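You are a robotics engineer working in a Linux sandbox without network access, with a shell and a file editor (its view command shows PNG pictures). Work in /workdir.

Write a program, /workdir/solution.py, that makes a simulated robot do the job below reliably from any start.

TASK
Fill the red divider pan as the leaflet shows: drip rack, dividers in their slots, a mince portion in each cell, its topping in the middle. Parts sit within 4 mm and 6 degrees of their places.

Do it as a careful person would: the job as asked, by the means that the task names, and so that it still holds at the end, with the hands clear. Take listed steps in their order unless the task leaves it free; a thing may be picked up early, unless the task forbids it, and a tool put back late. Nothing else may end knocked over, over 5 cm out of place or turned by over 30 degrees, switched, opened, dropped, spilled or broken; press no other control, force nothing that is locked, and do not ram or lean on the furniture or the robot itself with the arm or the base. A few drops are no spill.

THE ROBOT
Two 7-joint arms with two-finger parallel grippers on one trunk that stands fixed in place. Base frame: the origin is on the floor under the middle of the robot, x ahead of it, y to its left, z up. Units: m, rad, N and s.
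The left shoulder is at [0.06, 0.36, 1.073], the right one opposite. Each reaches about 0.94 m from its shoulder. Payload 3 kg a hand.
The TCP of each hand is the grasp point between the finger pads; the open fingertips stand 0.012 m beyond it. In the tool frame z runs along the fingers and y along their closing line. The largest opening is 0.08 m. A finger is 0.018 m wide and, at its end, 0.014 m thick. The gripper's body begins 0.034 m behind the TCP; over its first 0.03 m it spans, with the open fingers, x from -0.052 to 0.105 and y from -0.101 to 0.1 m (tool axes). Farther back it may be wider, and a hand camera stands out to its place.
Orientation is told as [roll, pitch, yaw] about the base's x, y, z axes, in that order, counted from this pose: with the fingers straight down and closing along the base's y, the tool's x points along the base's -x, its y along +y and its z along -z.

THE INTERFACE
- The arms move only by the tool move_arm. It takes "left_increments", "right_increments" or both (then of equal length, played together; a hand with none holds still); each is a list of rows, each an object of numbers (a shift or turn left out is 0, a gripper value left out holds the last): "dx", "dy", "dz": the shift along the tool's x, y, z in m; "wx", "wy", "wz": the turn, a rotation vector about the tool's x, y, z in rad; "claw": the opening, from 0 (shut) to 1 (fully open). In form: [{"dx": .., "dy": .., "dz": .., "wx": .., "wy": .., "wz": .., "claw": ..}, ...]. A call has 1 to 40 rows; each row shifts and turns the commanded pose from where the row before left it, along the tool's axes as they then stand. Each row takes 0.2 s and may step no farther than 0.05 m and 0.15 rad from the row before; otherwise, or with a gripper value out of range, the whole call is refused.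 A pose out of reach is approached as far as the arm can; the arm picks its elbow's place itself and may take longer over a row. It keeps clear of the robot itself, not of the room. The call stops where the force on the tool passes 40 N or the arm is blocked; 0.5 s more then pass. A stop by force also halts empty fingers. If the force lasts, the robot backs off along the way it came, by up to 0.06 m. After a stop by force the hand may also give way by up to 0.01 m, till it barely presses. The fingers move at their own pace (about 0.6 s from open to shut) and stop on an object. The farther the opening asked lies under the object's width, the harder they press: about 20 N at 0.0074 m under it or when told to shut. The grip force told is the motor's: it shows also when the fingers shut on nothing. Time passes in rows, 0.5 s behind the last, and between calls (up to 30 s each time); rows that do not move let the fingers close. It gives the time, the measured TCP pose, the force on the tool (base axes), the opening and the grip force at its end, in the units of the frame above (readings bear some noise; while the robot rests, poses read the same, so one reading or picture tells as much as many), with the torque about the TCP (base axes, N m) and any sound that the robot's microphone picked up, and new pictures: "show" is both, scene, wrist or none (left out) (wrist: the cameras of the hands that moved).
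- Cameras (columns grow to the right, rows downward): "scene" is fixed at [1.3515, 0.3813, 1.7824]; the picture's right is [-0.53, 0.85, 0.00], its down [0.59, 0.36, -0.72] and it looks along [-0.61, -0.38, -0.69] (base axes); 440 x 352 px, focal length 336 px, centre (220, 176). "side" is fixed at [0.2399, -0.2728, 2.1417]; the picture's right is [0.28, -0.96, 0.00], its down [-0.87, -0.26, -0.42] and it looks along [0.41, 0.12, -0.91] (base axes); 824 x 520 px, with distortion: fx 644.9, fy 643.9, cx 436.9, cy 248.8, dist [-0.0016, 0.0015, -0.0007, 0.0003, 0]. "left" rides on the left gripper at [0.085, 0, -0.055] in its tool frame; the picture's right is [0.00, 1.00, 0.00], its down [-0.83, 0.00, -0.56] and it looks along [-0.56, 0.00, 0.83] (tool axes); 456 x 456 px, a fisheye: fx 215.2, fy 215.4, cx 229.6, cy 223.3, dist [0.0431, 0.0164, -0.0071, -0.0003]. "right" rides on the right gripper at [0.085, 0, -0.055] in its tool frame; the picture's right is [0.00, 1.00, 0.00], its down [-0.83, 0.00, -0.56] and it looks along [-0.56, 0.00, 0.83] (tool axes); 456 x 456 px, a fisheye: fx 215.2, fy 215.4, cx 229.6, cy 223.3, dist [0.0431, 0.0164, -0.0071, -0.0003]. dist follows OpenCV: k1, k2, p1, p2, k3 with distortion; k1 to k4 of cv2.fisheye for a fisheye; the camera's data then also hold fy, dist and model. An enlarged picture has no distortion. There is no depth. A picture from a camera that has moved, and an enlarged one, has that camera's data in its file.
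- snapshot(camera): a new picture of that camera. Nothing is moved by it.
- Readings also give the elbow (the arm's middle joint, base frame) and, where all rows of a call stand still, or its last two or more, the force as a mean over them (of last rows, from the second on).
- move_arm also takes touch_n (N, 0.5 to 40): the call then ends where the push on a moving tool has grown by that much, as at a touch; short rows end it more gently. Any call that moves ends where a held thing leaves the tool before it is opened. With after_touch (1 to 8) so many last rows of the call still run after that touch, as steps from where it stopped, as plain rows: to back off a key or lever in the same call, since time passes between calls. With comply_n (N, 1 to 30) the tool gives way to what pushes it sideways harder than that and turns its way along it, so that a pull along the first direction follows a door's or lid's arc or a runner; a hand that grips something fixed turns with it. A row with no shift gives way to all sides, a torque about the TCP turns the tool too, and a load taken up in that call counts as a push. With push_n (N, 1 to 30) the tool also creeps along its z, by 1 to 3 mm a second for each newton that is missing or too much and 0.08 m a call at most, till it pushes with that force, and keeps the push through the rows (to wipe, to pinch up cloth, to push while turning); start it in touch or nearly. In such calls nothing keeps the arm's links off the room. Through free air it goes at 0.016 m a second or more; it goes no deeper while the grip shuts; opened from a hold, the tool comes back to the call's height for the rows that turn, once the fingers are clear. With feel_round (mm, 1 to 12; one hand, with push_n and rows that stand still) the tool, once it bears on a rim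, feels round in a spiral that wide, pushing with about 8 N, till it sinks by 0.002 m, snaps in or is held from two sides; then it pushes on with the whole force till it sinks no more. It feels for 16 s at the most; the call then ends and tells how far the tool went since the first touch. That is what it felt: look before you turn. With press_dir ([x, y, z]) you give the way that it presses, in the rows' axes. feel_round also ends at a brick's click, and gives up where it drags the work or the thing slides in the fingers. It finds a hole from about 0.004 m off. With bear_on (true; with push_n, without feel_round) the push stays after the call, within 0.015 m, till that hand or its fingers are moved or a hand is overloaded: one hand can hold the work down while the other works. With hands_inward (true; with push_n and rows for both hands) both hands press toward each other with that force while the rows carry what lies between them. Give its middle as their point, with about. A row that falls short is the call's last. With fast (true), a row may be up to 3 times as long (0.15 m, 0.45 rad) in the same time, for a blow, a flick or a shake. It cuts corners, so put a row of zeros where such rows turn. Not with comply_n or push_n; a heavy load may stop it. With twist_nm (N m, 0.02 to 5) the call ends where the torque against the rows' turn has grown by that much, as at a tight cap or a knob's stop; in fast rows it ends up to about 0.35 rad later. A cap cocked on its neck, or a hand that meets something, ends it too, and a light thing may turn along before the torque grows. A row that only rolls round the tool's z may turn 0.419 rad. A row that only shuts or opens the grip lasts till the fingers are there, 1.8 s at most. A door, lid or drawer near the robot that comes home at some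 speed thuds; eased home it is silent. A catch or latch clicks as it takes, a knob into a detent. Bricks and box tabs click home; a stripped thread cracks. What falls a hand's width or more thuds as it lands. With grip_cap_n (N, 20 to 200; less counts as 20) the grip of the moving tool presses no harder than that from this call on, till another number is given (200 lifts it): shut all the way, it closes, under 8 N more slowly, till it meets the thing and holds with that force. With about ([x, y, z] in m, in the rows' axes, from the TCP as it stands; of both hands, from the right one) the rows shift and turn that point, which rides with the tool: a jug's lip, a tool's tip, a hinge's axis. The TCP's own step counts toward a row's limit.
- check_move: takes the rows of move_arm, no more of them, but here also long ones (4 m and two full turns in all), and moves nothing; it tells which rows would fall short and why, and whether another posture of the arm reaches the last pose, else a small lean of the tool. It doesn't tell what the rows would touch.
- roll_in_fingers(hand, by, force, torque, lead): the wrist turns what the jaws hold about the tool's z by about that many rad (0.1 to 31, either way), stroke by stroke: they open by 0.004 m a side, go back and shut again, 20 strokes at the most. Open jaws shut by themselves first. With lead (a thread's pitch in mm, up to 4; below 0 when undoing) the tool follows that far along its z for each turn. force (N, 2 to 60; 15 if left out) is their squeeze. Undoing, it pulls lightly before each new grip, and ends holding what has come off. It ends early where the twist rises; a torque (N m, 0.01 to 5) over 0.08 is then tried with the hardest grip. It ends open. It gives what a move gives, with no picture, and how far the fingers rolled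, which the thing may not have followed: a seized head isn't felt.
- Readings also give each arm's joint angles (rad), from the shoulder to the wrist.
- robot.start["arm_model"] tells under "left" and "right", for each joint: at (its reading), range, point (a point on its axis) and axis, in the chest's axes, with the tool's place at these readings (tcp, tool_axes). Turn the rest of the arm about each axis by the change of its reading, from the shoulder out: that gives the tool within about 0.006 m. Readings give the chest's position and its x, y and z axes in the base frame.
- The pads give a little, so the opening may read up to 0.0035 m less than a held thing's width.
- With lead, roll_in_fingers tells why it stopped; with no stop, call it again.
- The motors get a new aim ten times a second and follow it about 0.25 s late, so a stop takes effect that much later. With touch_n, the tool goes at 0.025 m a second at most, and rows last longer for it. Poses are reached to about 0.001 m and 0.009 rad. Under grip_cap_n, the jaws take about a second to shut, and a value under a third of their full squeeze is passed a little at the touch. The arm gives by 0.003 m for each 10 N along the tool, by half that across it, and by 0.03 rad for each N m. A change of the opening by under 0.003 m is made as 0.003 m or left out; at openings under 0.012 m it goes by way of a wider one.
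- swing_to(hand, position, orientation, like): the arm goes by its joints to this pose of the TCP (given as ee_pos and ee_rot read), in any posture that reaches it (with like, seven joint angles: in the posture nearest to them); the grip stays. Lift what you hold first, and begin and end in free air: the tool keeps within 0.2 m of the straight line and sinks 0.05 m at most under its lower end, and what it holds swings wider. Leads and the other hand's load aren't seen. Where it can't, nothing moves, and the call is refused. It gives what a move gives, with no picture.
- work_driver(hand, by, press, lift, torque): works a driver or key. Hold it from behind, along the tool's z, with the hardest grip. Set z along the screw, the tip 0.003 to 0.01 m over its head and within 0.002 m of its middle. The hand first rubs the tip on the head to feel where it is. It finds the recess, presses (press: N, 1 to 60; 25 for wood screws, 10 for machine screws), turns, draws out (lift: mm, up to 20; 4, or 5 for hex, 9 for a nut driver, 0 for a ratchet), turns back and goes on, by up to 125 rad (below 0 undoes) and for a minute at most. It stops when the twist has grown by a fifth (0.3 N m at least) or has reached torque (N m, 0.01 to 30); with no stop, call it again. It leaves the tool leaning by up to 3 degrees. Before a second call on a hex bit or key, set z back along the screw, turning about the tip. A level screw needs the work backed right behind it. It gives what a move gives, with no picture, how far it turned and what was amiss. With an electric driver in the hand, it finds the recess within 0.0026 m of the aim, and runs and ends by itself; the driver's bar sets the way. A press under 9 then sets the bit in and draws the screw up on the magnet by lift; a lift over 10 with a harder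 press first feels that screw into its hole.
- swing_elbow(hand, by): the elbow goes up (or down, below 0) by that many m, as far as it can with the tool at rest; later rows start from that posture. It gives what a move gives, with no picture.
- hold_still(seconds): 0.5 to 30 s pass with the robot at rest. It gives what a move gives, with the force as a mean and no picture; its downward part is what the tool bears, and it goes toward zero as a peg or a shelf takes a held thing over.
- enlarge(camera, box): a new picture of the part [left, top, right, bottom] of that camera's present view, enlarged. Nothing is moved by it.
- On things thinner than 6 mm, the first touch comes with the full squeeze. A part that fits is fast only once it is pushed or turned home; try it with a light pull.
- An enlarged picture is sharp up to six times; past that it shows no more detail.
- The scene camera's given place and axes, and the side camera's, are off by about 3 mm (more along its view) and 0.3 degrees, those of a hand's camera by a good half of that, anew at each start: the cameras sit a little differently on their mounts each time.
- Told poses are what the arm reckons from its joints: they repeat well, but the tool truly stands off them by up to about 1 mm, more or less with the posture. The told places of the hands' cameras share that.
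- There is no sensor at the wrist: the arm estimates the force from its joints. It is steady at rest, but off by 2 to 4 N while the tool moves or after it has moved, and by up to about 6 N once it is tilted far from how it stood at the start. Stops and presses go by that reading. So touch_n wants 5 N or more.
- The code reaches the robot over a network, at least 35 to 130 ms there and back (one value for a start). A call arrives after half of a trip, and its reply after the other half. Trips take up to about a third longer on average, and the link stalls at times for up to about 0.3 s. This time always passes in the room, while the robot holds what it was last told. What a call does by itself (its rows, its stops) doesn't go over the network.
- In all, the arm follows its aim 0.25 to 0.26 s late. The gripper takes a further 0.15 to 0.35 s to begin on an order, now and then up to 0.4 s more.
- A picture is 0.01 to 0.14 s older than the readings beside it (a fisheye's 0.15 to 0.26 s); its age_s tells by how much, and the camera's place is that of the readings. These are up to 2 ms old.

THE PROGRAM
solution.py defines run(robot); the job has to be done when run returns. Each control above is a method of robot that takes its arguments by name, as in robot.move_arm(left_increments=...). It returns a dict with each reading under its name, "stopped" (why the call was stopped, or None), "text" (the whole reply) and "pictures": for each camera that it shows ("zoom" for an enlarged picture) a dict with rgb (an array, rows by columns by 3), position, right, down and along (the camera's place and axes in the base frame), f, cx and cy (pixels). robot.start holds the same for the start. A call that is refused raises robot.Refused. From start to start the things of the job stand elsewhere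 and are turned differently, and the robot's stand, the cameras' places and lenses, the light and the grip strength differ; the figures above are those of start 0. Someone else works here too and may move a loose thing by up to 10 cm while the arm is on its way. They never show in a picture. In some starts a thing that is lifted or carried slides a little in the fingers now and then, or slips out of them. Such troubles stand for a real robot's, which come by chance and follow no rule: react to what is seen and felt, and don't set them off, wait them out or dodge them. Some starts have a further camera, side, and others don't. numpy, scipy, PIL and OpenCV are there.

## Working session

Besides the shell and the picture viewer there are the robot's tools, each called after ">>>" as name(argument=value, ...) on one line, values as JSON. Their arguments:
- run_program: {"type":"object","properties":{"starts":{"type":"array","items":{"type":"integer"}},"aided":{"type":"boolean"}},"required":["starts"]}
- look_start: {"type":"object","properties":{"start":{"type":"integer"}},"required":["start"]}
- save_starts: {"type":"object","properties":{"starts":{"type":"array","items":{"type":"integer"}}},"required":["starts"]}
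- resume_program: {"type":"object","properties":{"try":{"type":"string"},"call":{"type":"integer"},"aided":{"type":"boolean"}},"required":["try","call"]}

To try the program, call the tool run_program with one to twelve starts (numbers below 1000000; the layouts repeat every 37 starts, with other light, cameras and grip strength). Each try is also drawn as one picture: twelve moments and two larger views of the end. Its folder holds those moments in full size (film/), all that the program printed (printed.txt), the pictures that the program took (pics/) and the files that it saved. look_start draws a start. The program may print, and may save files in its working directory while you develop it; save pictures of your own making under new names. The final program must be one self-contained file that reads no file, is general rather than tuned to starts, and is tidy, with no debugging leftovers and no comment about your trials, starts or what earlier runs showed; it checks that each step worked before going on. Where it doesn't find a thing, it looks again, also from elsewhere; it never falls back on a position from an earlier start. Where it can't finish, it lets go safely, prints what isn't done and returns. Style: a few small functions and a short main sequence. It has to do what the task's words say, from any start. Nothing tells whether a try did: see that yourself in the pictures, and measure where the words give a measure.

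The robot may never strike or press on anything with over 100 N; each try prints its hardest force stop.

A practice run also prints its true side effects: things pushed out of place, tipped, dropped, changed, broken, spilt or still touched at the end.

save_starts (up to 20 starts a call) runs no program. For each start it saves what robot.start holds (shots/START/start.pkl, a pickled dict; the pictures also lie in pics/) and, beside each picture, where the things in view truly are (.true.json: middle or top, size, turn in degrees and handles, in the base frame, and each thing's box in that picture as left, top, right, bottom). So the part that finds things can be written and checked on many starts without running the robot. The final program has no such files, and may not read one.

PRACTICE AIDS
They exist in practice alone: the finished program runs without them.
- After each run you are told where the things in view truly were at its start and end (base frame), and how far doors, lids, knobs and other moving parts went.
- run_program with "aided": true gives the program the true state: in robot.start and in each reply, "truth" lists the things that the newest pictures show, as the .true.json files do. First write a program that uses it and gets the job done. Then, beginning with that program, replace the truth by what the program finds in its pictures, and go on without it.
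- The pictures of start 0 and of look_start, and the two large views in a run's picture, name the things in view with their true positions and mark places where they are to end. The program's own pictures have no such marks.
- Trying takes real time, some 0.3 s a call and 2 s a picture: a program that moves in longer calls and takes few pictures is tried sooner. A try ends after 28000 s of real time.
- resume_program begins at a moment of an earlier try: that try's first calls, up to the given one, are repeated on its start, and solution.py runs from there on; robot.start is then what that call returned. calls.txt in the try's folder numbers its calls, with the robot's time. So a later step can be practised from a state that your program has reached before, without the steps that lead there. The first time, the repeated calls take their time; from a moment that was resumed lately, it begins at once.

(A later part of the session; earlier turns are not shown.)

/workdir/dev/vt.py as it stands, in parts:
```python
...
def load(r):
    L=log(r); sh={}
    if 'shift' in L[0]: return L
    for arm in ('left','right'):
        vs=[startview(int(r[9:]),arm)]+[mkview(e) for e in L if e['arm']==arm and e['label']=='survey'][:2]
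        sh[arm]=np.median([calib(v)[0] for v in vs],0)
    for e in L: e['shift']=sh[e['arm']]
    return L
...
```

>>> run_program(starts=[129,130,131,132,133,134,135,136,137,138,139,140])

```text
start 129: the program ran to its end; ended at 638 s after 285 calls; force stops 0; side effects: none; picture: runs/051_start129/film.png
truly, at the start (base frame, m): red divider pan middle [0.74, 0.235, 0.953], turned -90.0 degrees; drip rack middle [0.751, 0.514, 0.964], turned -91.0 degrees; pan divider middle [0.673, 0.565, 0.946], turned -90.0 degrees; pan divider middle [0.673, 0.43, 0.946], turned -90.0 degrees; pan divider middle [0.63, 0.5, 0.946], turned -90.0 degrees; mince portion middle [0.765, 0.048, 0.943], turned -88.0 degrees; onion slice middle [0.655, -0.073, 0.927], turned -21.0 degrees; mince portion middle [0.765, -0.028, 0.943], turned -93.0 degrees; green pepper ring middle [0.663, -0.008, 0.927], turned -168.0 degrees; mince portion middle [0.765, -0.104, 0.943], turned -89.0 degrees; boiled egg slice middle [0.679, -0.225, 0.922], turned -42.0 degrees; mince portion middle [0.765, -0.18, 0.943], turned -91.0 degrees; orange pepper ring middle [0.599, 0.286, 0.925], turned -91.0 degrees; long yellow board middle [0.715, 0.21, 0.922], turned -90.0 degrees
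truly, at the end (base frame, m): red divider pan middle [0.737, 0.234, 0.953], turned -90.0 degrees; drip rack middle [0.738, 0.234, 0.968], turned -90.0 degrees; pan divider middle [0.738, 0.179, 0.959], turned 0.0 degrees; pan divider middle [0.738, 0.288, 0.959], turned 0.0 degrees; pan divider middle [0.738, 0.234, 0.959], turned 0.0 degrees; mince portion middle [0.737, 0.153, 0.956], turned -90.0 degrees; onion slice middle [0.737, 0.316, 0.982], turned -36.0 degrees; mince portion middle [0.737, 0.315, 0.956], turned -90.0 degrees; green pepper ring middle [0.736, 0.261, 0.982], turned 177.0 degrees; mince portion middle [0.735, 0.26, 0.956], turned -90.0 degrees; boiled egg slice middle [0.737, 0.208, 0.982], turned 91.0 degrees; mince portion middle [0.737, 0.208, 0.956], turned -90.0 degrees; orange pepper ring middle [0.735, 0.152, 0.982], turned 0.0 degrees; trivet middle [0.675, -0.38, 0.919], turned -85.0 degrees; dial middle [0.64, -0.73, 0.958], turned to 0.0 degrees (shut 0.0, open 355.0)
truly, parts that move: dial turns from 0 (shut) to 355 (open) degrees: 0 at the start, 0 to 0 on the way, 0 at the end; top drawer slides from 0 (shut) to 475 (open) mm: 0 at the start, 0 to 0 on the way, 0 at the end

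start 130: the program ran to its end; ended at 691 s after 314 calls; force stops 0; side effects: none; picture: runs/051_start130/film.png
truly, at the start (base frame, m): red divider pan middle [0.735, 0.226, 0.953], turned -89.0 degrees; drip rack middle [0.756, 0.501, 0.964], turned -89.0 degrees; pan divider middle [0.664, 0.555, 0.946], turned -89.0 degrees; pan divider middle [0.665, 0.42, 0.946], turned -89.0 degrees; pan divider middle [0.622, 0.489, 0.946], turned -89.0 degrees; mince portion middle [0.762, 0.039, 0.943], turned -87.0 degrees; onion slice middle [0.637, -0.149, 0.927], turned 150.0 degrees; mince portion middle [0.763, -0.037, 0.943], turned -92.0 degrees; green pepper ring middle [0.62, 0.027, 0.927], turned -14.0 degrees; mince portion middle [0.763, -0.113, 0.943], turned -88.0 degrees; boiled egg slice middle [0.594, -0.224, 0.923], turned -43.0 degrees; mince portion middle [0.764, -0.189, 0.943], turned -90.0 degrees; orange pepper ring middle [0.628, 0.192, 0.927], turned 55.0 degrees; long yellow board middle [0.71, 0.2, 0.922], turned -89.0 degrees
truly, at the end (base frame, m): red divider pan middle [0.733, 0.222, 0.953], turned -90.0 degrees; drip rack middle [0.735, 0.222, 0.968], turned -90.0 degrees; pan divider middle [0.735, 0.167, 0.959], turned 1.0 degrees; pan divider middle [0.732, 0.276, 0.959], turned 1.0 degrees; pan divider middle [0.734, 0.222, 0.959], turned 0.0 degrees; mince portion middle [0.733, 0.141, 0.956], turned -89.0 degrees; onion slice middle [0.733, 0.303, 0.982], turned 151.0 degrees; mince portion middle [0.732, 0.303, 0.956], turned -90.0 degrees; green pepper ring middle [0.733, 0.248, 0.982], turned -13.0 degrees; mince portion middle [0.733, 0.248, 0.956], turned -89.0 degrees; boiled egg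 slice middle [0.733, 0.194, 0.982], turned 1.0 degrees; mince portion middle [0.733, 0.193, 0.956], turned -90.0 degrees; orange pepper ring middle [0.734, 0.139, 0.982], turned -18.0 degrees; trivet middle [0.675, -0.43, 0.919], turned -85.0 degrees
truly, parts that move: top drawer slides from 0 (shut) to 475 (open) mm: 0 at the start, 0 to 0 on the way, 0 at the end

start 131: the program ran to its end; ended at 783 s after 354 calls; force stops 0; side effects: none; picture: runs/051_start131/film.png
truly, at the start (base frame, m): red divider pan middle [0.74, 0.085, 0.953], turned -90.0 degrees; drip rack middle [0.765, 0.36, 0.964], turned -90.0 degrees; pan divider middle [0.673, 0.415, 0.946], turned -90.0 degrees; pan divider middle [0.673, 0.28, 0.946], turned -90.0 degrees; pan divider middle [0.63, 0.35, 0.946], turned -90.0 degrees; mince portion middle [0.672, -0.113, 0.943], turned 170.0 degrees; onion slice middle [0.626, 0.041, 0.927], turned 29.0 degrees; mince portion middle [0.668, -0.294, 0.943], turned 6.0 degrees; green pepper ring middle [0.594, 0.163, 0.923], turned -164.0 degrees; mince portion middle [0.765, -0.254, 0.943], turned -89.0 degrees; boiled egg slice middle [0.597, -0.208, 0.924], turned 177.0 degrees; mince portion middle [0.781, -0.146, 0.943], turned 93.0 degrees; orange pepper ring middle [0.592, -0.317, 0.923], turned -115.0 degrees; long yellow board middle [0.715, 0.06, 0.922], turned -90.0 degrees
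truly, at the end (base frame, m): red divider pan middle [0.739, 0.089, 0.953], turned -90.0 degrees; drip rack middle [0.739, 0.089, 0.968], turned -91.0 degrees; pan divider middle [0.739, 0.035, 0.959], turned 0.0 degrees; pan divider middle [0.74, 0.144, 0.959], turned -1.0 degrees; pan divider middle [0.74, 0.089, 0.959], turned 0.0 degrees; mince portion middle [0.738, 0.172, 0.956], turned -90.0 degrees; onion slice middle [0.74, 0.171, 0.982], turned -45.0 degrees; mince portion middle [0.74, 0.008, 0.956], turned -90.0 degrees; green pepper ring middle [0.739, 0.116, 0.982], turned 117.0 degrees; mince portion middle [0.738, 0.061, 0.956], turned -90.0 degrees; boiled egg slice middle [0.738, 0.061, 0.982], turned -122.0 degrees; mince portion middle [0.738, 0.116, 0.956], turned 89.0 degrees; orange pepper ring middle [0.737, 0.007, 0.982], turned 129.0 degrees; trivet middle [0.675, -0.53, 0.919], turned -85.0 degrees
truly, parts that move: top drawer slides from 0 (shut) to 475 (open) mm: 0 at the start, 0 to 0 on the way, 0 at the end

start 132: the program ran to its end; ended at 890 s after 367 calls; force stops 0; side effects: none; picture: runs/051_start132/film.png
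truly, at the start (base frame, m): red divider pan middle [0.768, 0.041, 0.953], turned 4.0 degrees; drip rack middle [0.815, 0.36, 0.964], turned -90.0 degrees; pan divider middle [0.723, 0.415, 0.946], turned -90.0 degrees; pan divider middle [0.723, 0.28, 0.946], turned -90.0 degrees; pan divider middle [0.68, 0.35, 0.946], turned -90.0 degrees; mince portion middle [0.737, 0.172, 0.943], turned 97.0 degrees; onion slice middle [0.644, -0.072, 0.923], turned -96.0 degrees; mince portion middle [0.815, -0.178, 0.943], turned -93.0 degrees; green pepper ring middle [0.662, -0.255, 0.927], turned 114.0 degrees; mince portion middle [0.815, -0.254, 0.943], turned -89.0 degrees; boiled egg slice middle [0.67, -0.372, 0.923], turned -128.0 degrees; mince portion middle [0.832, -0.32, 0.943], turned -89.0 degrees; orange pepper ring middle [0.707, -0.152, 0.927], turned -105.0 degrees; trivet middle [0.725, -0.53, 0.919], turned -85.0 degrees; long yellow board middle [0.765, 0.06, 0.922], turned -90.0 degrees
truly, at the end (base frame, m): red divider pan middle [0.768, 0.041, 0.953], turned 3.0 degrees; drip rack middle [0.768, 0.039, 0.968], turned -177.0 degrees; pan divider middle [0.714, 0.037, 0.959], turned -87.0 degrees; pan divider middle [0.767, 0.04, 0.959], turned -87.0 degrees; pan divider middle [0.822, 0.043, 0.959], turned -87.0 degrees; mince portion middle [0.851, 0.046, 0.956], turned 1.0 degrees; onion slice middle [0.852, 0.046, 0.982], turned 134.0 degrees; mince portion middle [0.795, 0.043, 0.956], turned 3.0 degrees; green pepper ring middle [0.795, 0.042, 0.982], turned -111.0 degrees; mince portion middle [0.741, 0.039, 0.956], turned 4.0 degrees; boiled egg slice middle [0.741, 0.039, 0.982], turned -48.0 degrees; mince portion middle [0.685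, 0.036, 0.956], turned 3.0 degrees; orange pepper ring middle [0.685, 0.036, 0.982], turned -163.0 degrees
truly, parts that move: right base cupboard door turns from 0 (shut) to 108 (open) degrees: 0 at the start, 0 to 0 on the way, 0 at the end; top drawer slides from 0 (shut) to 475 (open) mm: 0 at the start, 0 to 0 on the way, 0 at the end

start 133: the program ran to its end; ended at 600 s after 277 calls; force stops 0; side effects: none; picture: runs/051_start133/film.png
truly, at the start (base frame, m): red divider pan middle [0.733, 0.253, 0.953], turned -89.0 degrees; drip rack middle [0.755, 0.528, 0.964], turned -89.0 degrees; pan divider middle [0.662, 0.582, 0.946], turned -89.0 degrees; pan divider middle [0.664, 0.447, 0.946], turned -89.0 degrees; pan divider middle [0.62, 0.516, 0.946], turned -89.0 degrees; mince portion middle [0.76, 0.066, 0.943], turned -87.0 degrees; onion slice middle [0.589, -0.107, 0.923], turned -58.0 degrees; mince portion middle [0.761, -0.01, 0.943], turned -92.0 degrees; green pepper ring middle [0.595, -0.006, 0.925], turned -118.0 degrees; mince portion middle [0.762, -0.086, 0.943], turned -88.0 degrees; boiled egg slice middle [0.653, -0.197, 0.926], turned 112.0 degrees; mince portion middle [0.763, -0.162, 0.943], turned -90.0 degrees; orange pepper ring middle [0.608, 0.26, 0.927], turned -174.0 degrees; long yellow board middle [0.708, 0.227, 0.922], turned -89.0 degrees
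truly, at the end (base frame, m): red divider pan middle [0.734, 0.252, 0.953], turned -90.0 degrees; drip rack middle [0.734, 0.252, 0.968], turned -90.0 degrees; pan divider middle [0.735, 0.198, 0.959], turned 0.0 degrees; pan divider middle [0.733, 0.306, 0.959], turned 0.0 degrees; pan divider middle [0.735, 0.251, 0.959], turned 0.0 degrees; mince portion middle [0.734, 0.17, 0.956], turned -90.0 degrees; onion slice middle [0.734, 0.334, 0.982], turned -116.0 degrees; mince portion middle [0.734, 0.332, 0.956], turned -90.0 degrees; green pepper ring middle [0.735, 0.279, 0.982], turned 177.0 degrees; mince portion middle [0.734, 0.279, 0.956], turned -90.0 degrees; boiled egg slice middle [0.733, 0.225, 0.982], turned 152.0 degrees; mince portion middle [0.733, 0.226, 0.956], turned -91.0 degrees; orange pepper ring middle [0.733, 0.169, 0.982], turned 110.0 degrees; trivet middle [0.675, -0.38, 0.919], turned -85.0 degrees; dial middle [0.64, -0.73, 0.958], turned to 0.0 degrees (shut 0.0, open 355.0)
truly, parts that move: dial turns from 0 (shut) to 355 (open) degrees: 0 at the start, 0 to 0 on the way, 0 at the end; top drawer slides from 0 (shut) to 475 (open) mm: 0 at the start, 0 to 0 on the way, 0 at the end

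start 134: the program ran to its end; ended at 745 s after 327 calls; force stops 0; side effects: none; picture: runs/051_start134/film.png
truly, at the start (base frame, m): red divider pan middle [0.74, 0.135, 0.953], turned -90.0 degrees; drip rack middle [0.786, 0.43, 0.964], turned 106.0 degrees; pan divider middle [0.673, 0.465, 0.946], turned -90.0 degrees; pan divider middle [0.673, 0.33, 0.946], turned -90.0 degrees; pan divider middle [0.63, 0.4, 0.946], turned -90.0 degrees; mince portion middle [0.645, -0.185, 0.943], turned 54.0 degrees; onion slice middle [0.618, 0.049, 0.927], turned -56.0 degrees; mince portion middle [0.765, -0.128, 0.943], turned -93.0 degrees; green pepper ring middle [0.64, 0.16, 0.927], turned -145.0 degrees; mince portion middle [0.765, -0.204, 0.943], turned -89.0 degrees; boiled egg slice middle [0.629, -0.269, 0.927], turned 102.0 degrees; mince portion middle [0.765, -0.28, 0.943], turned -91.0 degrees; orange pepper ring middle [0.626, -0.065, 0.927], turned -153.0 degrees; long yellow board middle [0.715, 0.11, 0.922], turned -90.0 degrees
truly, at the end (base frame, m): red divider pan middle [0.742, 0.135, 0.953], turned -90.0 degrees; drip rack middle [0.742, 0.135, 0.968], turned 90.0 degrees; pan divider middle [0.742, 0.081, 0.959], turned 0.0 degrees; pan divider middle [0.742, 0.19, 0.959], turned 0.0 degrees; pan divider middle [0.743, 0.136, 0.959], turned 0.0 degrees; mince portion middle [0.74, 0.216, 0.956], turned 90.0 degrees; onion slice middle [0.742, 0.218, 0.982], turned -132.0 degrees; mince portion middle [0.74, 0.162, 0.956], turned -90.0 degrees; green pepper ring middle [0.741, 0.162, 0.982], turned 139.0 degrees; mince portion middle [0.741, 0.108, 0.956], turned -90.0 degrees; boiled egg slice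 middle [0.741, 0.108, 0.982], turned -137.0 degrees; mince portion middle [0.742, 0.055, 0.956], turned -90.0 degrees; orange pepper ring middle [0.742, 0.054, 0.982], turned -168.0 degrees; trivet middle [0.675, -0.48, 0.919], turned -85.0 degrees
truly, parts that move: top drawer slides from 0 (shut) to 475 (open) mm: 0 at the start, 0 to 0 on the way, 0 at the end

start 135: the program ran to its end; ended at 631 s after 285 calls; force stops 0; side effects: none; picture: runs/051_start135/film.png
truly, at the start (base frame, m): red divider pan middle [0.79, 0.185, 0.953], turned -90.0 degrees; drip rack middle [0.815, 0.46, 0.964], turned -90.0 degrees; pan divider middle [0.723, 0.515, 0.946], turned -90.0 degrees; pan divider middle [0.723, 0.38, 0.946], turned -90.0 degrees; pan divider middle [0.68, 0.45, 0.946], turned -90.0 degrees; mince portion middle [0.815, -0.002, 0.943], turned -88.0 degrees; onion slice middle [0.825, -0.15, 0.927], turned 175.0 degrees; mince portion middle [0.815, -0.078, 0.943], turned -93.0 degrees; green pepper ring middle [0.671, -0.077, 0.927], turned 42.0 degrees; mince portion middle [0.688, -0.229, 0.943], turned 92.0 degrees; boiled egg slice middle [0.645, -0.158, 0.923], turned -99.0 degrees; mince portion middle [0.815, -0.23, 0.943], turned -91.0 degrees; orange pepper ring middle [0.664, 0.091, 0.927], turned 126.0 degrees; long yellow board middle [0.765, 0.16, 0.922], turned -90.0 degrees
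truly, at the end (base frame, m): red divider pan middle [0.788, 0.181, 0.953], turned -90.0 degrees; drip rack middle [0.787, 0.182, 0.968], turned 90.0 degrees; pan divider middle [0.788, 0.127, 0.959], turned 0.0 degrees; pan divider middle [0.789, 0.236, 0.959], turned 0.0 degrees; pan divider middle [0.789, 0.181, 0.959], turned 0.0 degrees; mince portion middle [0.787, 0.101, 0.956], turned -90.0 degrees; onion slice middle [0.788, 0.264, 0.982], turned -138.0 degrees; mince portion middle [0.787, 0.262, 0.956], turned -91.0 degrees; green pepper ring middle [0.787, 0.21, 0.982], turned 26.0 degrees; mince portion middle [0.786, 0.209, 0.956], turned 91.0 degrees; boiled egg slice middle [0.787, 0.153, 0.982], turned -42.0 degrees; mince portion middle [0.787, 0.154, 0.956], turned -89.0 degrees; orange pepper ring middle [0.787, 0.099, 0.982], turned 53.0 degrees
truly, parts that move: top drawer slides from 0 (shut) to 475 (open) mm: 0 at the start, 0 to 0 on the way, 0 at the end

start 136: the program ran to its end; ended at 607 s after 295 calls; force stops 0; side effects: none; picture: runs/051_start136/film.png
truly, at the start (base frame, m): red divider pan middle [0.59, 0.085, 0.953], turned -90.0 degrees; drip rack middle [0.615, 0.36, 0.964], turned -90.0 degrees; pan divider middle [0.523, 0.415, 0.946], turned -90.0 degrees; pan divider middle [0.523, 0.28, 0.946], turned -90.0 degrees; pan divider middle [0.48, 0.35, 0.946], turned -90.0 degrees; mince portion middle [0.696, -0.054, 0.937], turned -176.0 degrees; onion slice middle [0.505, -0.254, 0.927], turned -90.0 degrees; mince portion middle [0.577, -0.107, 0.943], turned -130.0 degrees; green pepper ring middle [0.48, 0.059, 0.927], turned 34.0 degrees; mince portion middle [0.615,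 -0.254, 0.943], turned -89.0 degrees; boiled egg slice middle [0.47, -0.375, 0.922], turned 51.0 degrees; mince portion middle [0.615, -0.33, 0.943], turned -91.0 degrees; orange pepper ring middle [0.45, -0.191, 0.925], turned -122.0 degrees; long yellow board middle [0.565, 0.06, 0.922], turned -90.0 degrees; bamboo lid middle [0.818, 0.403, 1.014], turned -85.0 degrees; trivet middle [0.525, -0.53, 0.919], turned -85.0 degrees
truly, at the end (base frame, m): red divider pan middle [0.596, 0.085, 0.953], turned -90.0 degrees; drip rack middle [0.597, 0.085, 0.968], turned -90.0 degrees; pan divider middle [0.595, 0.03, 0.959], turned 0.0 degrees; pan divider middle [0.595, 0.139, 0.959], turned 0.0 degrees; pan divider middle [0.595, 0.085, 0.959], turned 0.0 degrees; mince portion middle [0.595, 0.004, 0.956], turned 90.0 degrees; onion slice middle [0.596, 0.167, 0.982], turned -62.0 degrees; mince portion middle [0.596, 0.166, 0.956], turned -90.0 degrees; green pepper ring middle [0.596, 0.112, 0.982], turned -56.0 degrees; mince portion middle [0.596, 0.112, 0.956], turned -90.0 degrees; boiled egg slice middle [0.595, 0.057, 0.982], turned -139.0 degrees; mince portion middle [0.595, 0.057, 0.956], turned -90.0 degrees; orange pepper ring middle [0.595, 0.003, 0.982], turned -52.0 degrees; trivet middle [0.525, -0.53, 0.919], turned -85.0 degrees; meatloaf leaflet middle [0.741, -0.584, 1.043], turned -93.0 degrees
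truly, parts that move: top drawer slides from 0 (shut) to 475 (open) mm: 0 at the start, 0 to 0 on the way, 0 at the end

start 137: the program ran to its end; ended at 681 s after 291 calls; force stops 0; side effects: none; picture: runs/051_start137/film.png
truly, at the start (base frame, m): red divider pan middle [0.776, 0.139, 0.953], turned -90.0 degrees; drip rack middle [0.802, 0.414, 0.964], turned -90.0 degrees; pan divider middle [0.71, 0.469, 0.946], turned -90.0 degrees; pan divider middle [0.71, 0.334, 0.946], turned -90.0 degrees; pan divider middle [0.667, 0.404, 0.946], turned -90.0 degrees; mince portion middle [0.801, -0.048, 0.943], turned -88.0 degrees; onion slice middle [0.666, -0.21, 0.927], turned 114.0 degrees; mince portion middle [0.801, -0.124, 0.943], turned -93.0 degrees; green pepper ring middle [0.671, 0.031, 0.927], turned -161.0 degrees; mince portion middle [0.801, -0.2, 0.943], turned -89.0 degrees; boiled egg slice middle [0.657, -0.098, 0.927], turned -145.0 degrees; mince portion middle [0.743, -0.317, 0.941], turned 49.0 degrees; orange pepper ring middle [0.644, 0.14, 0.927], turned -48.0 degrees; long yellow board middle [0.751, 0.114, 0.922], turned -90.0 degrees
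truly, at the end (base frame, m): red divider pan middle [0.782, 0.137, 0.953], turned -89.0 degrees; drip rack middle [0.782, 0.137, 0.968], turned 92.0 degrees; pan divider middle [0.784, 0.083, 0.959], turned 0.0 degrees; pan divider middle [0.782, 0.191, 0.959], turned 1.0 degrees; pan divider middle [0.783, 0.137, 0.959], turned 1.0 degrees; mince portion middle [0.783, 0.057, 0.956], turned -89.0 degrees; onion slice middle [0.782, 0.221, 0.982], turned -124.0 degrees; mince portion middle [0.782, 0.219, 0.956], turned -89.0 degrees; green pepper ring middle [0.783, 0.165, 0.982], turned 125.0 degrees; mince portion middle [0.782, 0.165, 0.956], turned -90.0 degrees; boiled egg slice middle [0.784, 0.111, 0.982], turned -159.0 degrees; mince portion middle [0.783, 0.111, 0.956], turned 91.0 degrees; orange pepper ring middle [0.783, 0.056, 0.982], turned -107.0 degrees
truly, parts that move: top drawer slides from 0 (shut) to 475 (open) mm: 0 at the start, 0 to 0 on the way, 0 at the end

start 138: the program ran to its end; ended at 572 s after 246 calls; force stops 0; side effects: none; picture: runs/051_start138/film.png
truly, at the start (base frame, m): red divider pan middle [0.74, 0.235, 0.953], turned -90.0 degrees; drip rack middle [0.765, 0.51, 0.964], turned -90.0 degrees; pan divider middle [0.673, 0.565, 0.946], turned -90.0 degrees; pan divider middle [0.673, 0.43, 0.946], turned -90.0 degrees; pan divider middle [0.63, 0.5, 0.946], turned -90.0 degrees; mince portion middle [0.736, 0.022, 0.943], turned 173.0 degrees; onion slice middle [0.606, -0.113, 0.927], turned 142.0 degrees; mince portion middle [0.827, -0.078, 0.943], turned -111.0 degrees; green pepper ring middle [0.838, -0.154, 0.922], turned -24.0 degrees; mince portion middle [0.709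, -0.104, 0.943], turned 98.0 degrees; boiled egg slice middle [0.624, -0.202, 0.927], turned 116.0 degrees; mince portion middle [0.711, -0.224, 0.94], turned 35.0 degrees; orange pepper ring middle [0.839, 0.048, 0.922], turned -149.0 degrees; long yellow board middle [0.715, 0.21, 0.922], turned -90.0 degrees; trivet middle [0.675, -0.38, 0.919], turned -85.0 degrees; meatloaf leaflet middle [0.925, -0.449, 1.043], turned -79.0 degrees
truly, at the end (base frame, m): red divider pan middle [0.738, 0.235, 0.953], turned -90.0 degrees; drip rack middle [0.738, 0.234, 0.968], turned -90.0 degrees; pan divider middle [0.738, 0.181, 0.959], turned 0.0 degrees; pan divider middle [0.739, 0.289, 0.959], turned 0.0 degrees; pan divider middle [0.738, 0.234, 0.959], turned 0.0 degrees; mince portion middle [0.737, 0.316, 0.956], turned -90.0 degrees; onion slice middle [0.738, 0.317, 0.982], turned 142.0 degrees; mince portion middle [0.736, 0.207, 0.956], turned -91.0 degrees; green pepper ring middle [0.738, 0.261, 0.982], turned 23.0 degrees; mince portion middle [0.738, 0.262, 0.956], turned -91.0 degrees; boiled egg slice middle [0.737, 0.206, 0.982], turned 81.0 degrees; mince portion middle [0.736, 0.154, 0.956], turned 89.0 degrees; orange pepper ring middle [0.738, 0.153, 0.982], turned 125.0 degrees; trivet middle [0.675, -0.38, 0.919], turned -85.0 degrees; dial middle [0.64, -0.73, 0.958], turned to 0.0 degrees (shut 0.0, open 355.0)
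truly, parts that move: dial turns from 0 (shut) to 355 (open) degrees: 0 at the start, 0 to 0 on the way, 0 at the end; top drawer slides from 0 (shut) to 475 (open) mm: 0 at the start, 0 to 0 on the way, 0 at the end

start 139: the program ran to its end; ended at 562 s after 265 calls; force stops 0; side effects: none; picture: runs/051_start139/film.png
truly, at the start (base frame, m): red divider pan middle [0.64, 0.035, 0.953], turned -90.0 degrees; drip rack middle [0.654, 0.422, 0.959], turned 89.0 degrees; pan divider middle [0.573, 0.365, 0.946], turned -90.0 degrees; pan divider middle [0.573, 0.23, 0.946], turned -90.0 degrees; pan divider middle [0.53, 0.3, 0.946], turned -90.0 degrees; mince portion middle [0.53, 0.056, 0.943], turned -168.0 degrees; onion slice middle [0.515, -0.109, 0.927], turned 76.0 degrees; mince portion middle [0.691, -0.236, 0.943], turned 82.0 degrees; green pepper ring middle [0.696, -0.164, 0.927], turned 160.0 degrees; mince portion middle [0.547, -0.374, 0.943], turned -70.0 degrees; boiled egg slice middle [0.492, -0.279, 0.923], turned -98.0 degrees; mince portion middle [0.576, -0.173, 0.943], turned -88.0 degrees; orange pepper ring middle [0.599, -0.252, 0.927], turned 0.0 degrees; long yellow board middle [0.615, 0.01, 0.922], turned -90.0 degrees; bamboo lid middle [0.868, 0.353, 1.014], turned -85.0 degrees; white pot middle [0.864, 0.353, 0.955], turned -90.0 degrees
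truly, at the end (base frame, m): red divider pan middle [0.642, 0.034, 0.953], turned -91.0 degrees; drip rack middle [0.642, 0.036, 0.968], turned 90.0 degrees; pan divider middle [0.642, -0.019, 0.959], turned -1.0 degrees; pan divider middle [0.642, 0.089, 0.959], turned -1.0 degrees; pan divider middle [0.641, 0.035, 0.959], turned -1.0 degrees; mince portion middle [0.642, 0.116, 0.956], turned -90.0 degrees; onion slice middle [0.644, 0.117, 0.982], turned 92.0 degrees; mince portion middle [0.64, 0.008, 0.956], turned 89.0 degrees; green pepper ring middle [0.643, 0.063, 0.982], turned 115.0 degrees; mince portion middle [0.64, -0.046, 0.956], turned -91.0 degrees; boiled egg slice middle [0.642, 0.008, 0.982], turned -40.0 degrees; mince portion middle [0.642, 0.063, 0.956], turned -91.0 degrees; orange pepper ring middle [0.642, -0.048, 0.982], turned 29.0 degrees; trivet middle [0.575, -0.58, 0.919], turned -85.0 degrees
truly, parts that move: top drawer slides from 0 (shut) to 475 (open) mm: 0 at the start, 0 to 0 on the way, 0 at the end; right base cupboard door turns from 0 (shut) to 108 (open) degrees: 0 at the start, 0 to 0 on the way, 0 at the end

start 140: the program ran to its end; ended at 753 s after 323 calls; force stops 0; side effects: none; picture: runs/051_start140/film.png
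truly, at the start (base frame, m): red divider pan middle [0.74, 0.035, 0.953], turned -90.0 degrees; drip rack middle [0.765, 0.31, 0.964], turned -90.0 degrees; pan divider middle [0.673, 0.365, 0.946], turned -90.0 degrees; pan divider middle [0.673, 0.23, 0.946], turned -90.0 degrees; pan divider middle [0.63, 0.3, 0.946], turned -90.0 degrees; mince portion middle [0.765, -0.152, 0.943], turned -88.0 degrees; onion slice middle [0.593, -0.233, 0.923], turned 179.0 degrees; mince portion middle [0.765, -0.228, 0.943], turned -93.0 degrees; green pepper ring middle [0.596, -0.295, 0.924], turned -126.0 degrees; mince portion middle [0.629, -0.048, 0.943], turned -12.0 degrees; boiled egg slice middle [0.593, -0.367, 0.923], turned -72.0 degrees; mince portion middle [0.784, -0.318, 0.943], turned 101.0 degrees; orange pepper ring middle [0.659, -0.311, 0.927], turned 18.0 degrees; trivet middle [0.675, -0.58, 0.919], turned -85.0 degrees; long yellow board middle [0.715, 0.01, 0.922], turned -90.0 degrees; bamboo lid middle [0.968, 0.353, 1.014], turned -85.0 degrees
truly, at the end (base frame, m): red divider pan middle [0.733, 0.035, 0.953], turned -90.0 degrees; drip rack middle [0.732, 0.034, 0.968], turned 90.0 degrees; pan divider middle [0.733, -0.02, 0.959], turned 0.0 degrees; pan divider middle [0.734, 0.089, 0.959], turned 0.0 degrees; pan divider middle [0.734, 0.034, 0.959], turned 0.0 degrees; mince portion middle [0.733, 0.006, 0.956], turned -91.0 degrees; onion slice middle [0.733, 0.117, 0.982], turned -121.0 degrees; mince portion middle [0.732, 0.116, 0.956], turned -90.0 degrees; green pepper ring middle [0.734, 0.063, 0.982], turned 143.0 degrees; mince portion middle [0.732, -0.048, 0.956], turned -91.0 degrees; boiled egg slice middle [0.732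, 0.005, 0.982], turned -172.0 degrees; mince portion middle [0.733, 0.062, 0.956], turned 90.0 degrees; orange pepper ring middle [0.733, -0.048, 0.982], turned 47.0 degrees; trivet middle [0.675, -0.58, 0.919], turned -85.0 degrees
truly, parts that move: top drawer slides from 0 (shut) to 475 (open) mm: 0 at the start, 0 to 0 on the way, 0 at the end
```

```bash
cd /workdir && ls runs/051_start129 && for s in $(seq 129 140); do echo "== $s: $(cat runs/051_start$s/printed.txt | head -5)"; done; ls dev
```

```text
calls.txt
film
film.png
pics
printed.txt
solution.py
== 129: 
== 130: 
== 131: 
== 132: 
== 133: 
== 134: 
== 135: 
== 136: 
== 137: 
== 138: 
== 139: 
== 140: 
acc.py
acc2.py
acc3.py
aid1.py
aidlib.py
base.py
build.sh
cal.py
cases.py
collect.py
common.py
d005.npy
d007.npy
divset.py
divstat.py
divtest.py
dropper.py
ends.py
exp1.py
exp2.py
exp3.py
heldset.py
heldtest.py
holdertest.py
logs.py
meas.py
mont.py
pics.py
plantest.py
rdiv.sh
reach.py
resume_div.py
resume_entry.py
resume_odd.py
resume_side.py
resume_square.py
slips.py
spy.py
sub.py
summ.py
t_122.py
t_board.py
t_edge.py
t_egg.py
t_egg2.py
t_fall.py
t_grip.py
t_hunt.py
t_local.py
t_off.py
t_pan.py
t_rank.py
t_rib.py
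t_side.py
t_stand.py
t_survey.py
t_view.py
vt.py
```

View /workdir/runs/051_start132/film.png

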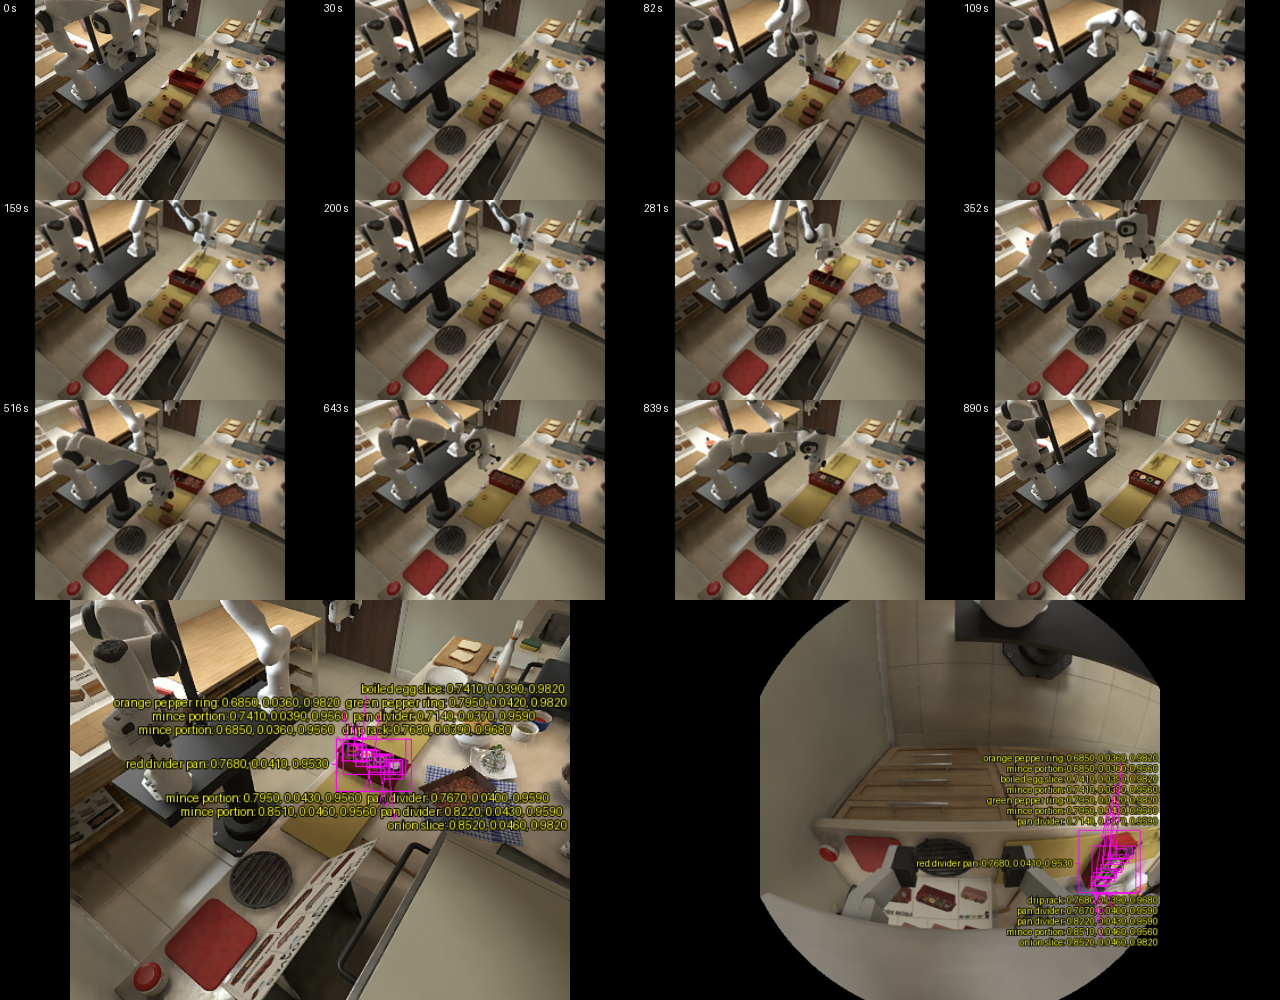

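>>> look_start(start=132)

```text
time_s: 0.0
left_ee_pos: [0.5502, 0.2361, 1.2615]
left_ee_rot: [0.0, 0.0, 0.0]
left_wrist_force: [0.0, 0.0, 0.0]
left_torque: [0.0, 0.0, 0.0]
left_finger_gap: 0.0801
left_grasp_force: 0.0
left_joint angles: [0.134, -0.161, 0.103, 1.761, 0.016, 1.539, 0.234]
left_elbow: [0.089, 0.348, 1.3979]
right_ee_pos: [0.5833, -0.3224, 1.267]
right_ee_rot: [0.0, -0.002, 0.002]
right_wrist_force: [0.0, 0.0, 0.0]
right_torque: [0.0, 0.0, 0.0]
right_finger_gap: 0.0801
right_grasp_force: 0.0
right_joint angles: [0.054, -0.096, 0.017, 1.677, 0.002, 1.559, 0.07]
right_elbow: [0.1121, -0.3562, 1.395]
chest position: [-0.0002, -0.0001, 1.073]
chest axes: [[1.0, -0.0002, 0.0], [0.0002, 1.0, 0.0], [0.0, 0.0, 1.0]]
pictures: runs/052_start132/pics/000_scene.png, runs/052_start132/pics/000_right.png, runs/052_start132/pics/000_left.png, runs/052_start132/pics/000_side.png
```

```bash
cd /workdir && ls runs/051_start132/film runs/051_start132/pics | head -100; cat dev/ends.py; ls; cat NOTES* 2>/dev/null | head -50
```

```text
runs/051_start132/film:
00_0s.png
01_30s.png
02_82s.png
03_109s.png
04_159s.png
05_200s.png
06_281s.png
07_352s.png
08_516s.png
09_643s.png
10_839s.png
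11_890s.png

runs/051_start132/pics:
000_left.json
000_left.png
000_right.json
000_right.png
000_scene.json
000_scene.png
000_side.json
000_side.png
004_left.json
004_left.png
007_left.json
007_left.png
009_left.json
009_left.png
014_right.json
014_right.png
019_left.json
019_left.png
028_left.json
028_left.png
039_left.json
039_left.png
042_left.json
042_left.png
049_left.json
049_left.png
062_left.json
062_left.png
064_left.json
064_left.png
072_left.json
072_left.png
083_left.json
083_left.png
086_left.json
086_left.png
097_left.json
097_left.png
100_left.json
100_left.png
102_left.json
102_left.png
104_left.json
104_left.png
107_left.json
107_left.png
110_left.json
110_left.png
117_left.json
117_left.png
128_left.json
128_left.png
131_left.json
131_left.png
143_left.json
143_left.png
145_left.json
145_left.png
148_left.json
148_left.png
150_left.json
150_left.png
152_left.json
152_left.png
155_left.json
155_left.png
162_left.json
162_left.png
172_left.json
172_left.png
180_left.json
180_left.png
184_right.json
184_right.png
186_right.json
186_right.png
189_right.json
189_right.png
192_left.json
192_left.png
194_left.json
194_left.png
198_right.json
198_right.png
206_right.json
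exec(open('/workdir/dev/vt.py').read())
ims=[]
for r in sys.argv[1:]:
    L=log(r); e=[e for e in L if e['label']=='inspect'][-1]
    ims.append(tag((255*(e['pic']['rgb'][40:360,68:388]/255.)**.75).astype(np.uint8),r[9:]))
sheet(ims,4,sc=1.2)
dev
out
pics
runs
shots
solution.py
src
start0
```

View /workdir/runs/052_start132/pics/000_side.png

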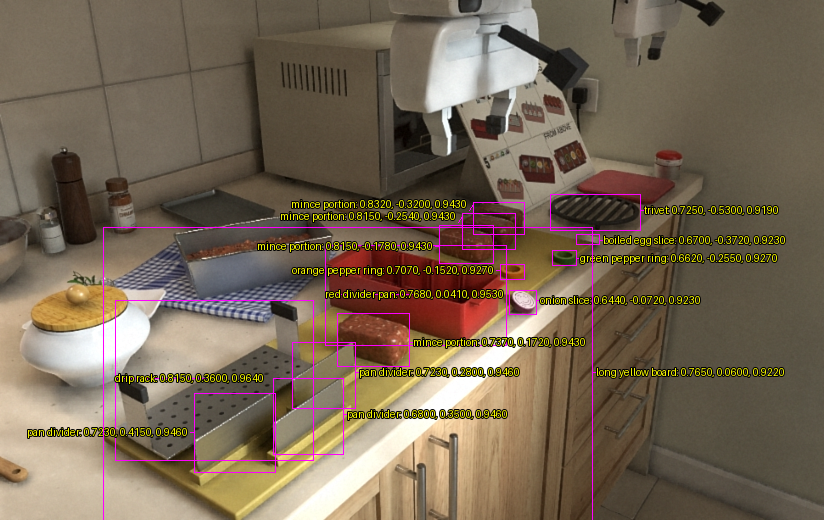

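View /workdir/start0/pics/000_side.png

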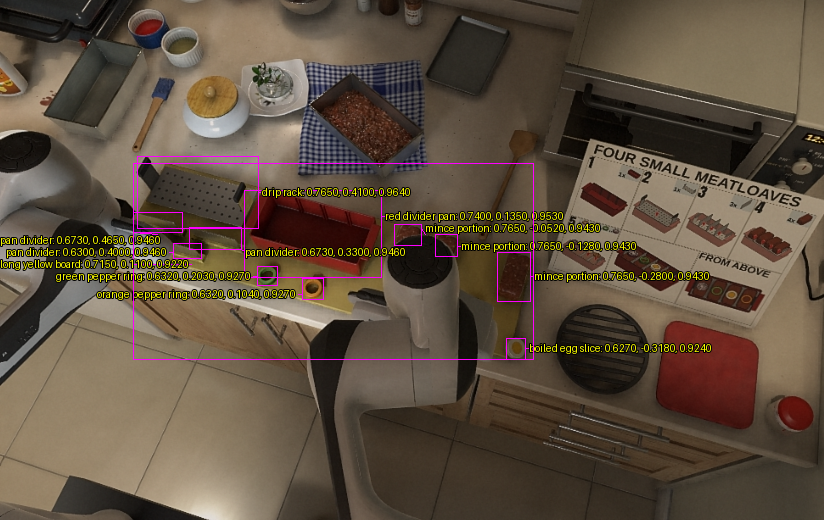

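```bash
cd /workdir && cat > out/ends051.py <<'EOF'
import numpy as np
# pan(x,y,turn) | rack | 3 dividers | 4 mince | onion green egg orange   (mm, degrees; from the reply)
E={
129:[(737,234,-90),(738,234,-90),(738,179,0),(738,288,0),(738,234,0),(737,153,-90),(737,315,-90),(735,260,-90),(737,208,-90),(737,316),(736,261),(737,208),(735,152)],
130:[(733,222,-90),(735,222,-90),(735,167,1),(732,276,1),(734,222,0),(733,141,-89),(732,303,-90),(733,248,-89),(733,193,-90),(733,303),(733,248),(733,194),(734,139)],
131:[(739,89,-90),(739,89,-91),(739,35,0),(740,144,-1),(740,89,0),(738,172,-90),(740,8,-90),(738,61,-90),(738,116,89),(740,171),(739,116),(738,61),(737,7)],
132:[(768,41,3),(768,39,-177),(714,37,-87),(767,40,-87),(822,43,-87),(851,46,1),(795,43,3),(741,39,4),(685,36,3),(852,46),(795,42),(741,39),(685,36)],
133:[(734,252,-90),(734,252,-90),(735,198,0),(733,306,0),(735,251,0),(734,170,-90),(734,332,-90),(734,279,-90),(733,226,-91),(734,334),(735,279),(733,225),(733,169)],
134:[(742,135,-90),(742,135,90),(742,81,0),(742,190,0),(743,136,0),(740,216,90),(740,162,-90),(741,108,-90),(742,55,-90),(742,218),(741,162),(741,108),(742,54)],
135:[(788,181,-90),(787,182,90),(788,127,0),(789,236,0),(789,181,0),(787,101,-90),(787,262,-91),(786,209,91),(787,154,-89),(788,264),(787,210),(787,153),(787,99)],
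136:[(596,85,-90),(597,85,-90),(595,30,0),(595,139,0),(595,85,0),(595,4,90),(596,166,-90),(596,112,-90),(595,57,-90),(596,167),(596,112),(595,57),(595,3)],
137:[(782,137,-89),(782,137,92),(784,83,0),(782,191,1),(783,137,1),(783,57,-89),(782,219,-89),(782,165,-90),(783,111,91),(782,221),(783,165),(784,111),(783,56)],
138:[(738,235,-90),(738,234,-90),(738,181,0),(739,289,0),(738,234,0),(737,316,-90),(736,207,-91),(738,262,-91),(736,154,89),(738,317),(738,261),(737,206),(738,153)],
139:[(642,34,-91),(642,36,90),(642,-19,-1),(642,89,-1),(641,35,-1),(642,116,-90),(640,8,89),(640,-46,-91),(642,63,-91),(644,117),(643,63),(642,8),(642,-48)],
140:[(733,35,-90),(732,34,90),(733,-20,0),(734,89,0),(734,34,0),(733,6,-91),(732,116,-90),(732,-48,-91),(733,62,90),(733,117),(734,63),(732,5),(733,-48)],
}
C=[82.5,27.5,-27.5,-82.5]
for s,e in E.items():
    p=np.array(e[0][:2]); a=np.radians(e[0][2]); u=np.array([np.cos(a),np.sin(a)]); u*=np.sign(u[1])
    d=lambda t,al: np.linalg.norm(np.array(t[:2])-p-al*u)
    w=lambda x:(x+90)%180-90
    mm=[d(e[1],0)]+[min(d(t,al) for t in e[2:5]) for al in (54.5,0,-54.5)]+[min(d(t,al) for t in e[5:9]) for al in C]+[d(t,al) for t,al in zip(e[9:],C)]
    dg=[w(e[1][2]-e[0][2])]+[w(t[2]-e[0][2]-90) for t in e[2:5]]+[w(t[2]-e[0][2]) for t in e[5:9]]
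    print(s,'worst %.1f mm, %d deg'%(max(mm),max(map(abs,dg))),np.round(mm,1))
EOF
python out/ends051.py
python - <<'EOF'
import glob,json,cv2,numpy as np
ims=[]
for f in sorted(glob.glob('/workdir/shots/*/pics/*.true.json')+glob.glob('/workdir/shots/*/*.true.json')):
    T=json.load(open(f)); T=T if isinstance(T,list) else T.get('things',T)
    for t in T:
        if isinstance(t,dict) and 'leaflet' in t.get('name',''):
            b=t.get('box'); 
            if b and (b[2]-b[0])>150:
                im=cv2.imread(f.replace('.true.json','.png')); 
                if im is None: continue
                l,tp,r,bt=[max(int(v),0) for v in b]; c=im[tp:bt,l:r]; c=cv2.resize(c,(320,260),interpolation=cv2.INTER_CUBIC); c=(255*(c/255.)**.7).astype(np.uint8)
                cv2.putText(c,f.split('/')[3],(3,14),0,.5,(0,255,255),1); ims.append(c)
print(len(ims))
ims=ims[:16]
while len(ims)%4: ims.append(np.zeros((260,320,3),np.uint8))
if ims: cv2.imwrite('/workdir/out/leaflets.png',np.vstack([np.hstack(ims[i:i+4]) for i in range(0,len(ims),4)]))
EOF
```

```text
129 worst 2.5 mm, 0 deg [1.  1.1 1.  1.1 1.5 2.5 1.5 1.5 0.5 1.1 1.5 2.1]
130 worst 2.1 mm, 1 deg [2.  1.1 1.  2.1 1.8 1.5 1.5 1.5 1.5 1.5 0.5 1.1]
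131 worst 2.1 mm, 1 deg [0.  1.1 1.  0.5 1.1 1.1 1.1 1.8 1.1 0.5 1.1 2.1]
132 worst 2.0 mm, 2 deg [2.  1.  1.4 1.2 0.9 0.7 0.7 0.9 1.8 0.6 0.7 0.9]
133 worst 2.5 mm, 1 deg [0.  1.1 1.4 1.1 2.5 0.5 1.8 0.5 0.5 1.1 1.1 1.1]
134 worst 2.5 mm, 0 deg [0.  0.5 1.4 0.5 2.5 2.1 1.1 2.5 0.5 1.1 1.1 1.5]
135 worst 2.7 mm, 1 deg [1.4 1.1 1.  0.5 1.8 2.1 1.1 2.7 0.5 1.8 1.1 1.1]
136 worst 1.8 mm, 0 deg [1.  1.1 1.  1.1 1.5 0.5 1.1 1.8 0.5 0.5 1.1 1.1]
137 worst 2.5 mm, 1 deg [0.  1.1 1.  1.2 1.5 0.7 1.6 2.5 2.1 1.6 2.1 1.6]
138 worst 2.5 mm, 1 deg [1.  1.1 1.  0.5 1.8 0.5 2.1 2.5 0.5 1.5 1.8 0.5]
139 worst 2.5 mm, 1 deg [2.  1.1 1.4 1.8 1.5 1.6 2.1 2.5 0.8 1.6 1.6 1.5]
140 worst 2.7 mm, 1 deg [1.4 1.1 1.4 0.5 1.8 0.5 1.5 1.1 0.5 1.1 2.7 0.5]
3
```

```bash
cd /workdir && python - <<'EOF'
import glob,cv2,numpy as np,os
ims=[]
for s in range(129,141):
    f=sorted(g for g in glob.glob(f'runs/051_start{s}/pics/*.png') if 'left' in g or 'right' in g)[-1]
    im=cv2.imread(f)[60:380,68:388]; im=(255*(im/255.)**.75).astype(np.uint8); cv2.putText(im,str(s),(3,16),0,.6,(0,255,255),2); ims.append(im)
cv2.imwrite('out/ends051.png',np.vstack([np.hstack(ims[i:i+4]) for i in range(0,12,4)]))
EOF
ls shots | wc -l; head -c 600 $(ls shots/*/pics/*side.true.json shots/*/*side.true.json 2>/dev/null | head -1)
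```

```text
40
{"time_s": 0.0, "things": [{"name": "red divider pan", "centre": [0.74, 0.135, 0.953], "size": [0.264, 0.112, 0.062], "yaw": -90.0, "tilt": 0, "foot_top_z": [0.922, 0.984], "box": [244, 190, 381, 277]}, {"name": "drip rack", "centre": [0.765, 0.41, 0.964], "size": [0.224, 0.093, 0.084], "yaw": -90.0, "tilt": 0, "foot_top_z": [0.922, 1.006], "box": [137, 156, 258, 228]}, {"name": "pan divider", "centre": [0.673, 0.465, 0.946], "size": [0.104, 0.002, 0.049], "yaw": -90.0, "tilt": 0, "foot_top_z": [0.922, 0.971], "box": [133, 212, 182, 232]}, {"name": "pan divider", "centre": [0.673, 0.33, 0.946]
```

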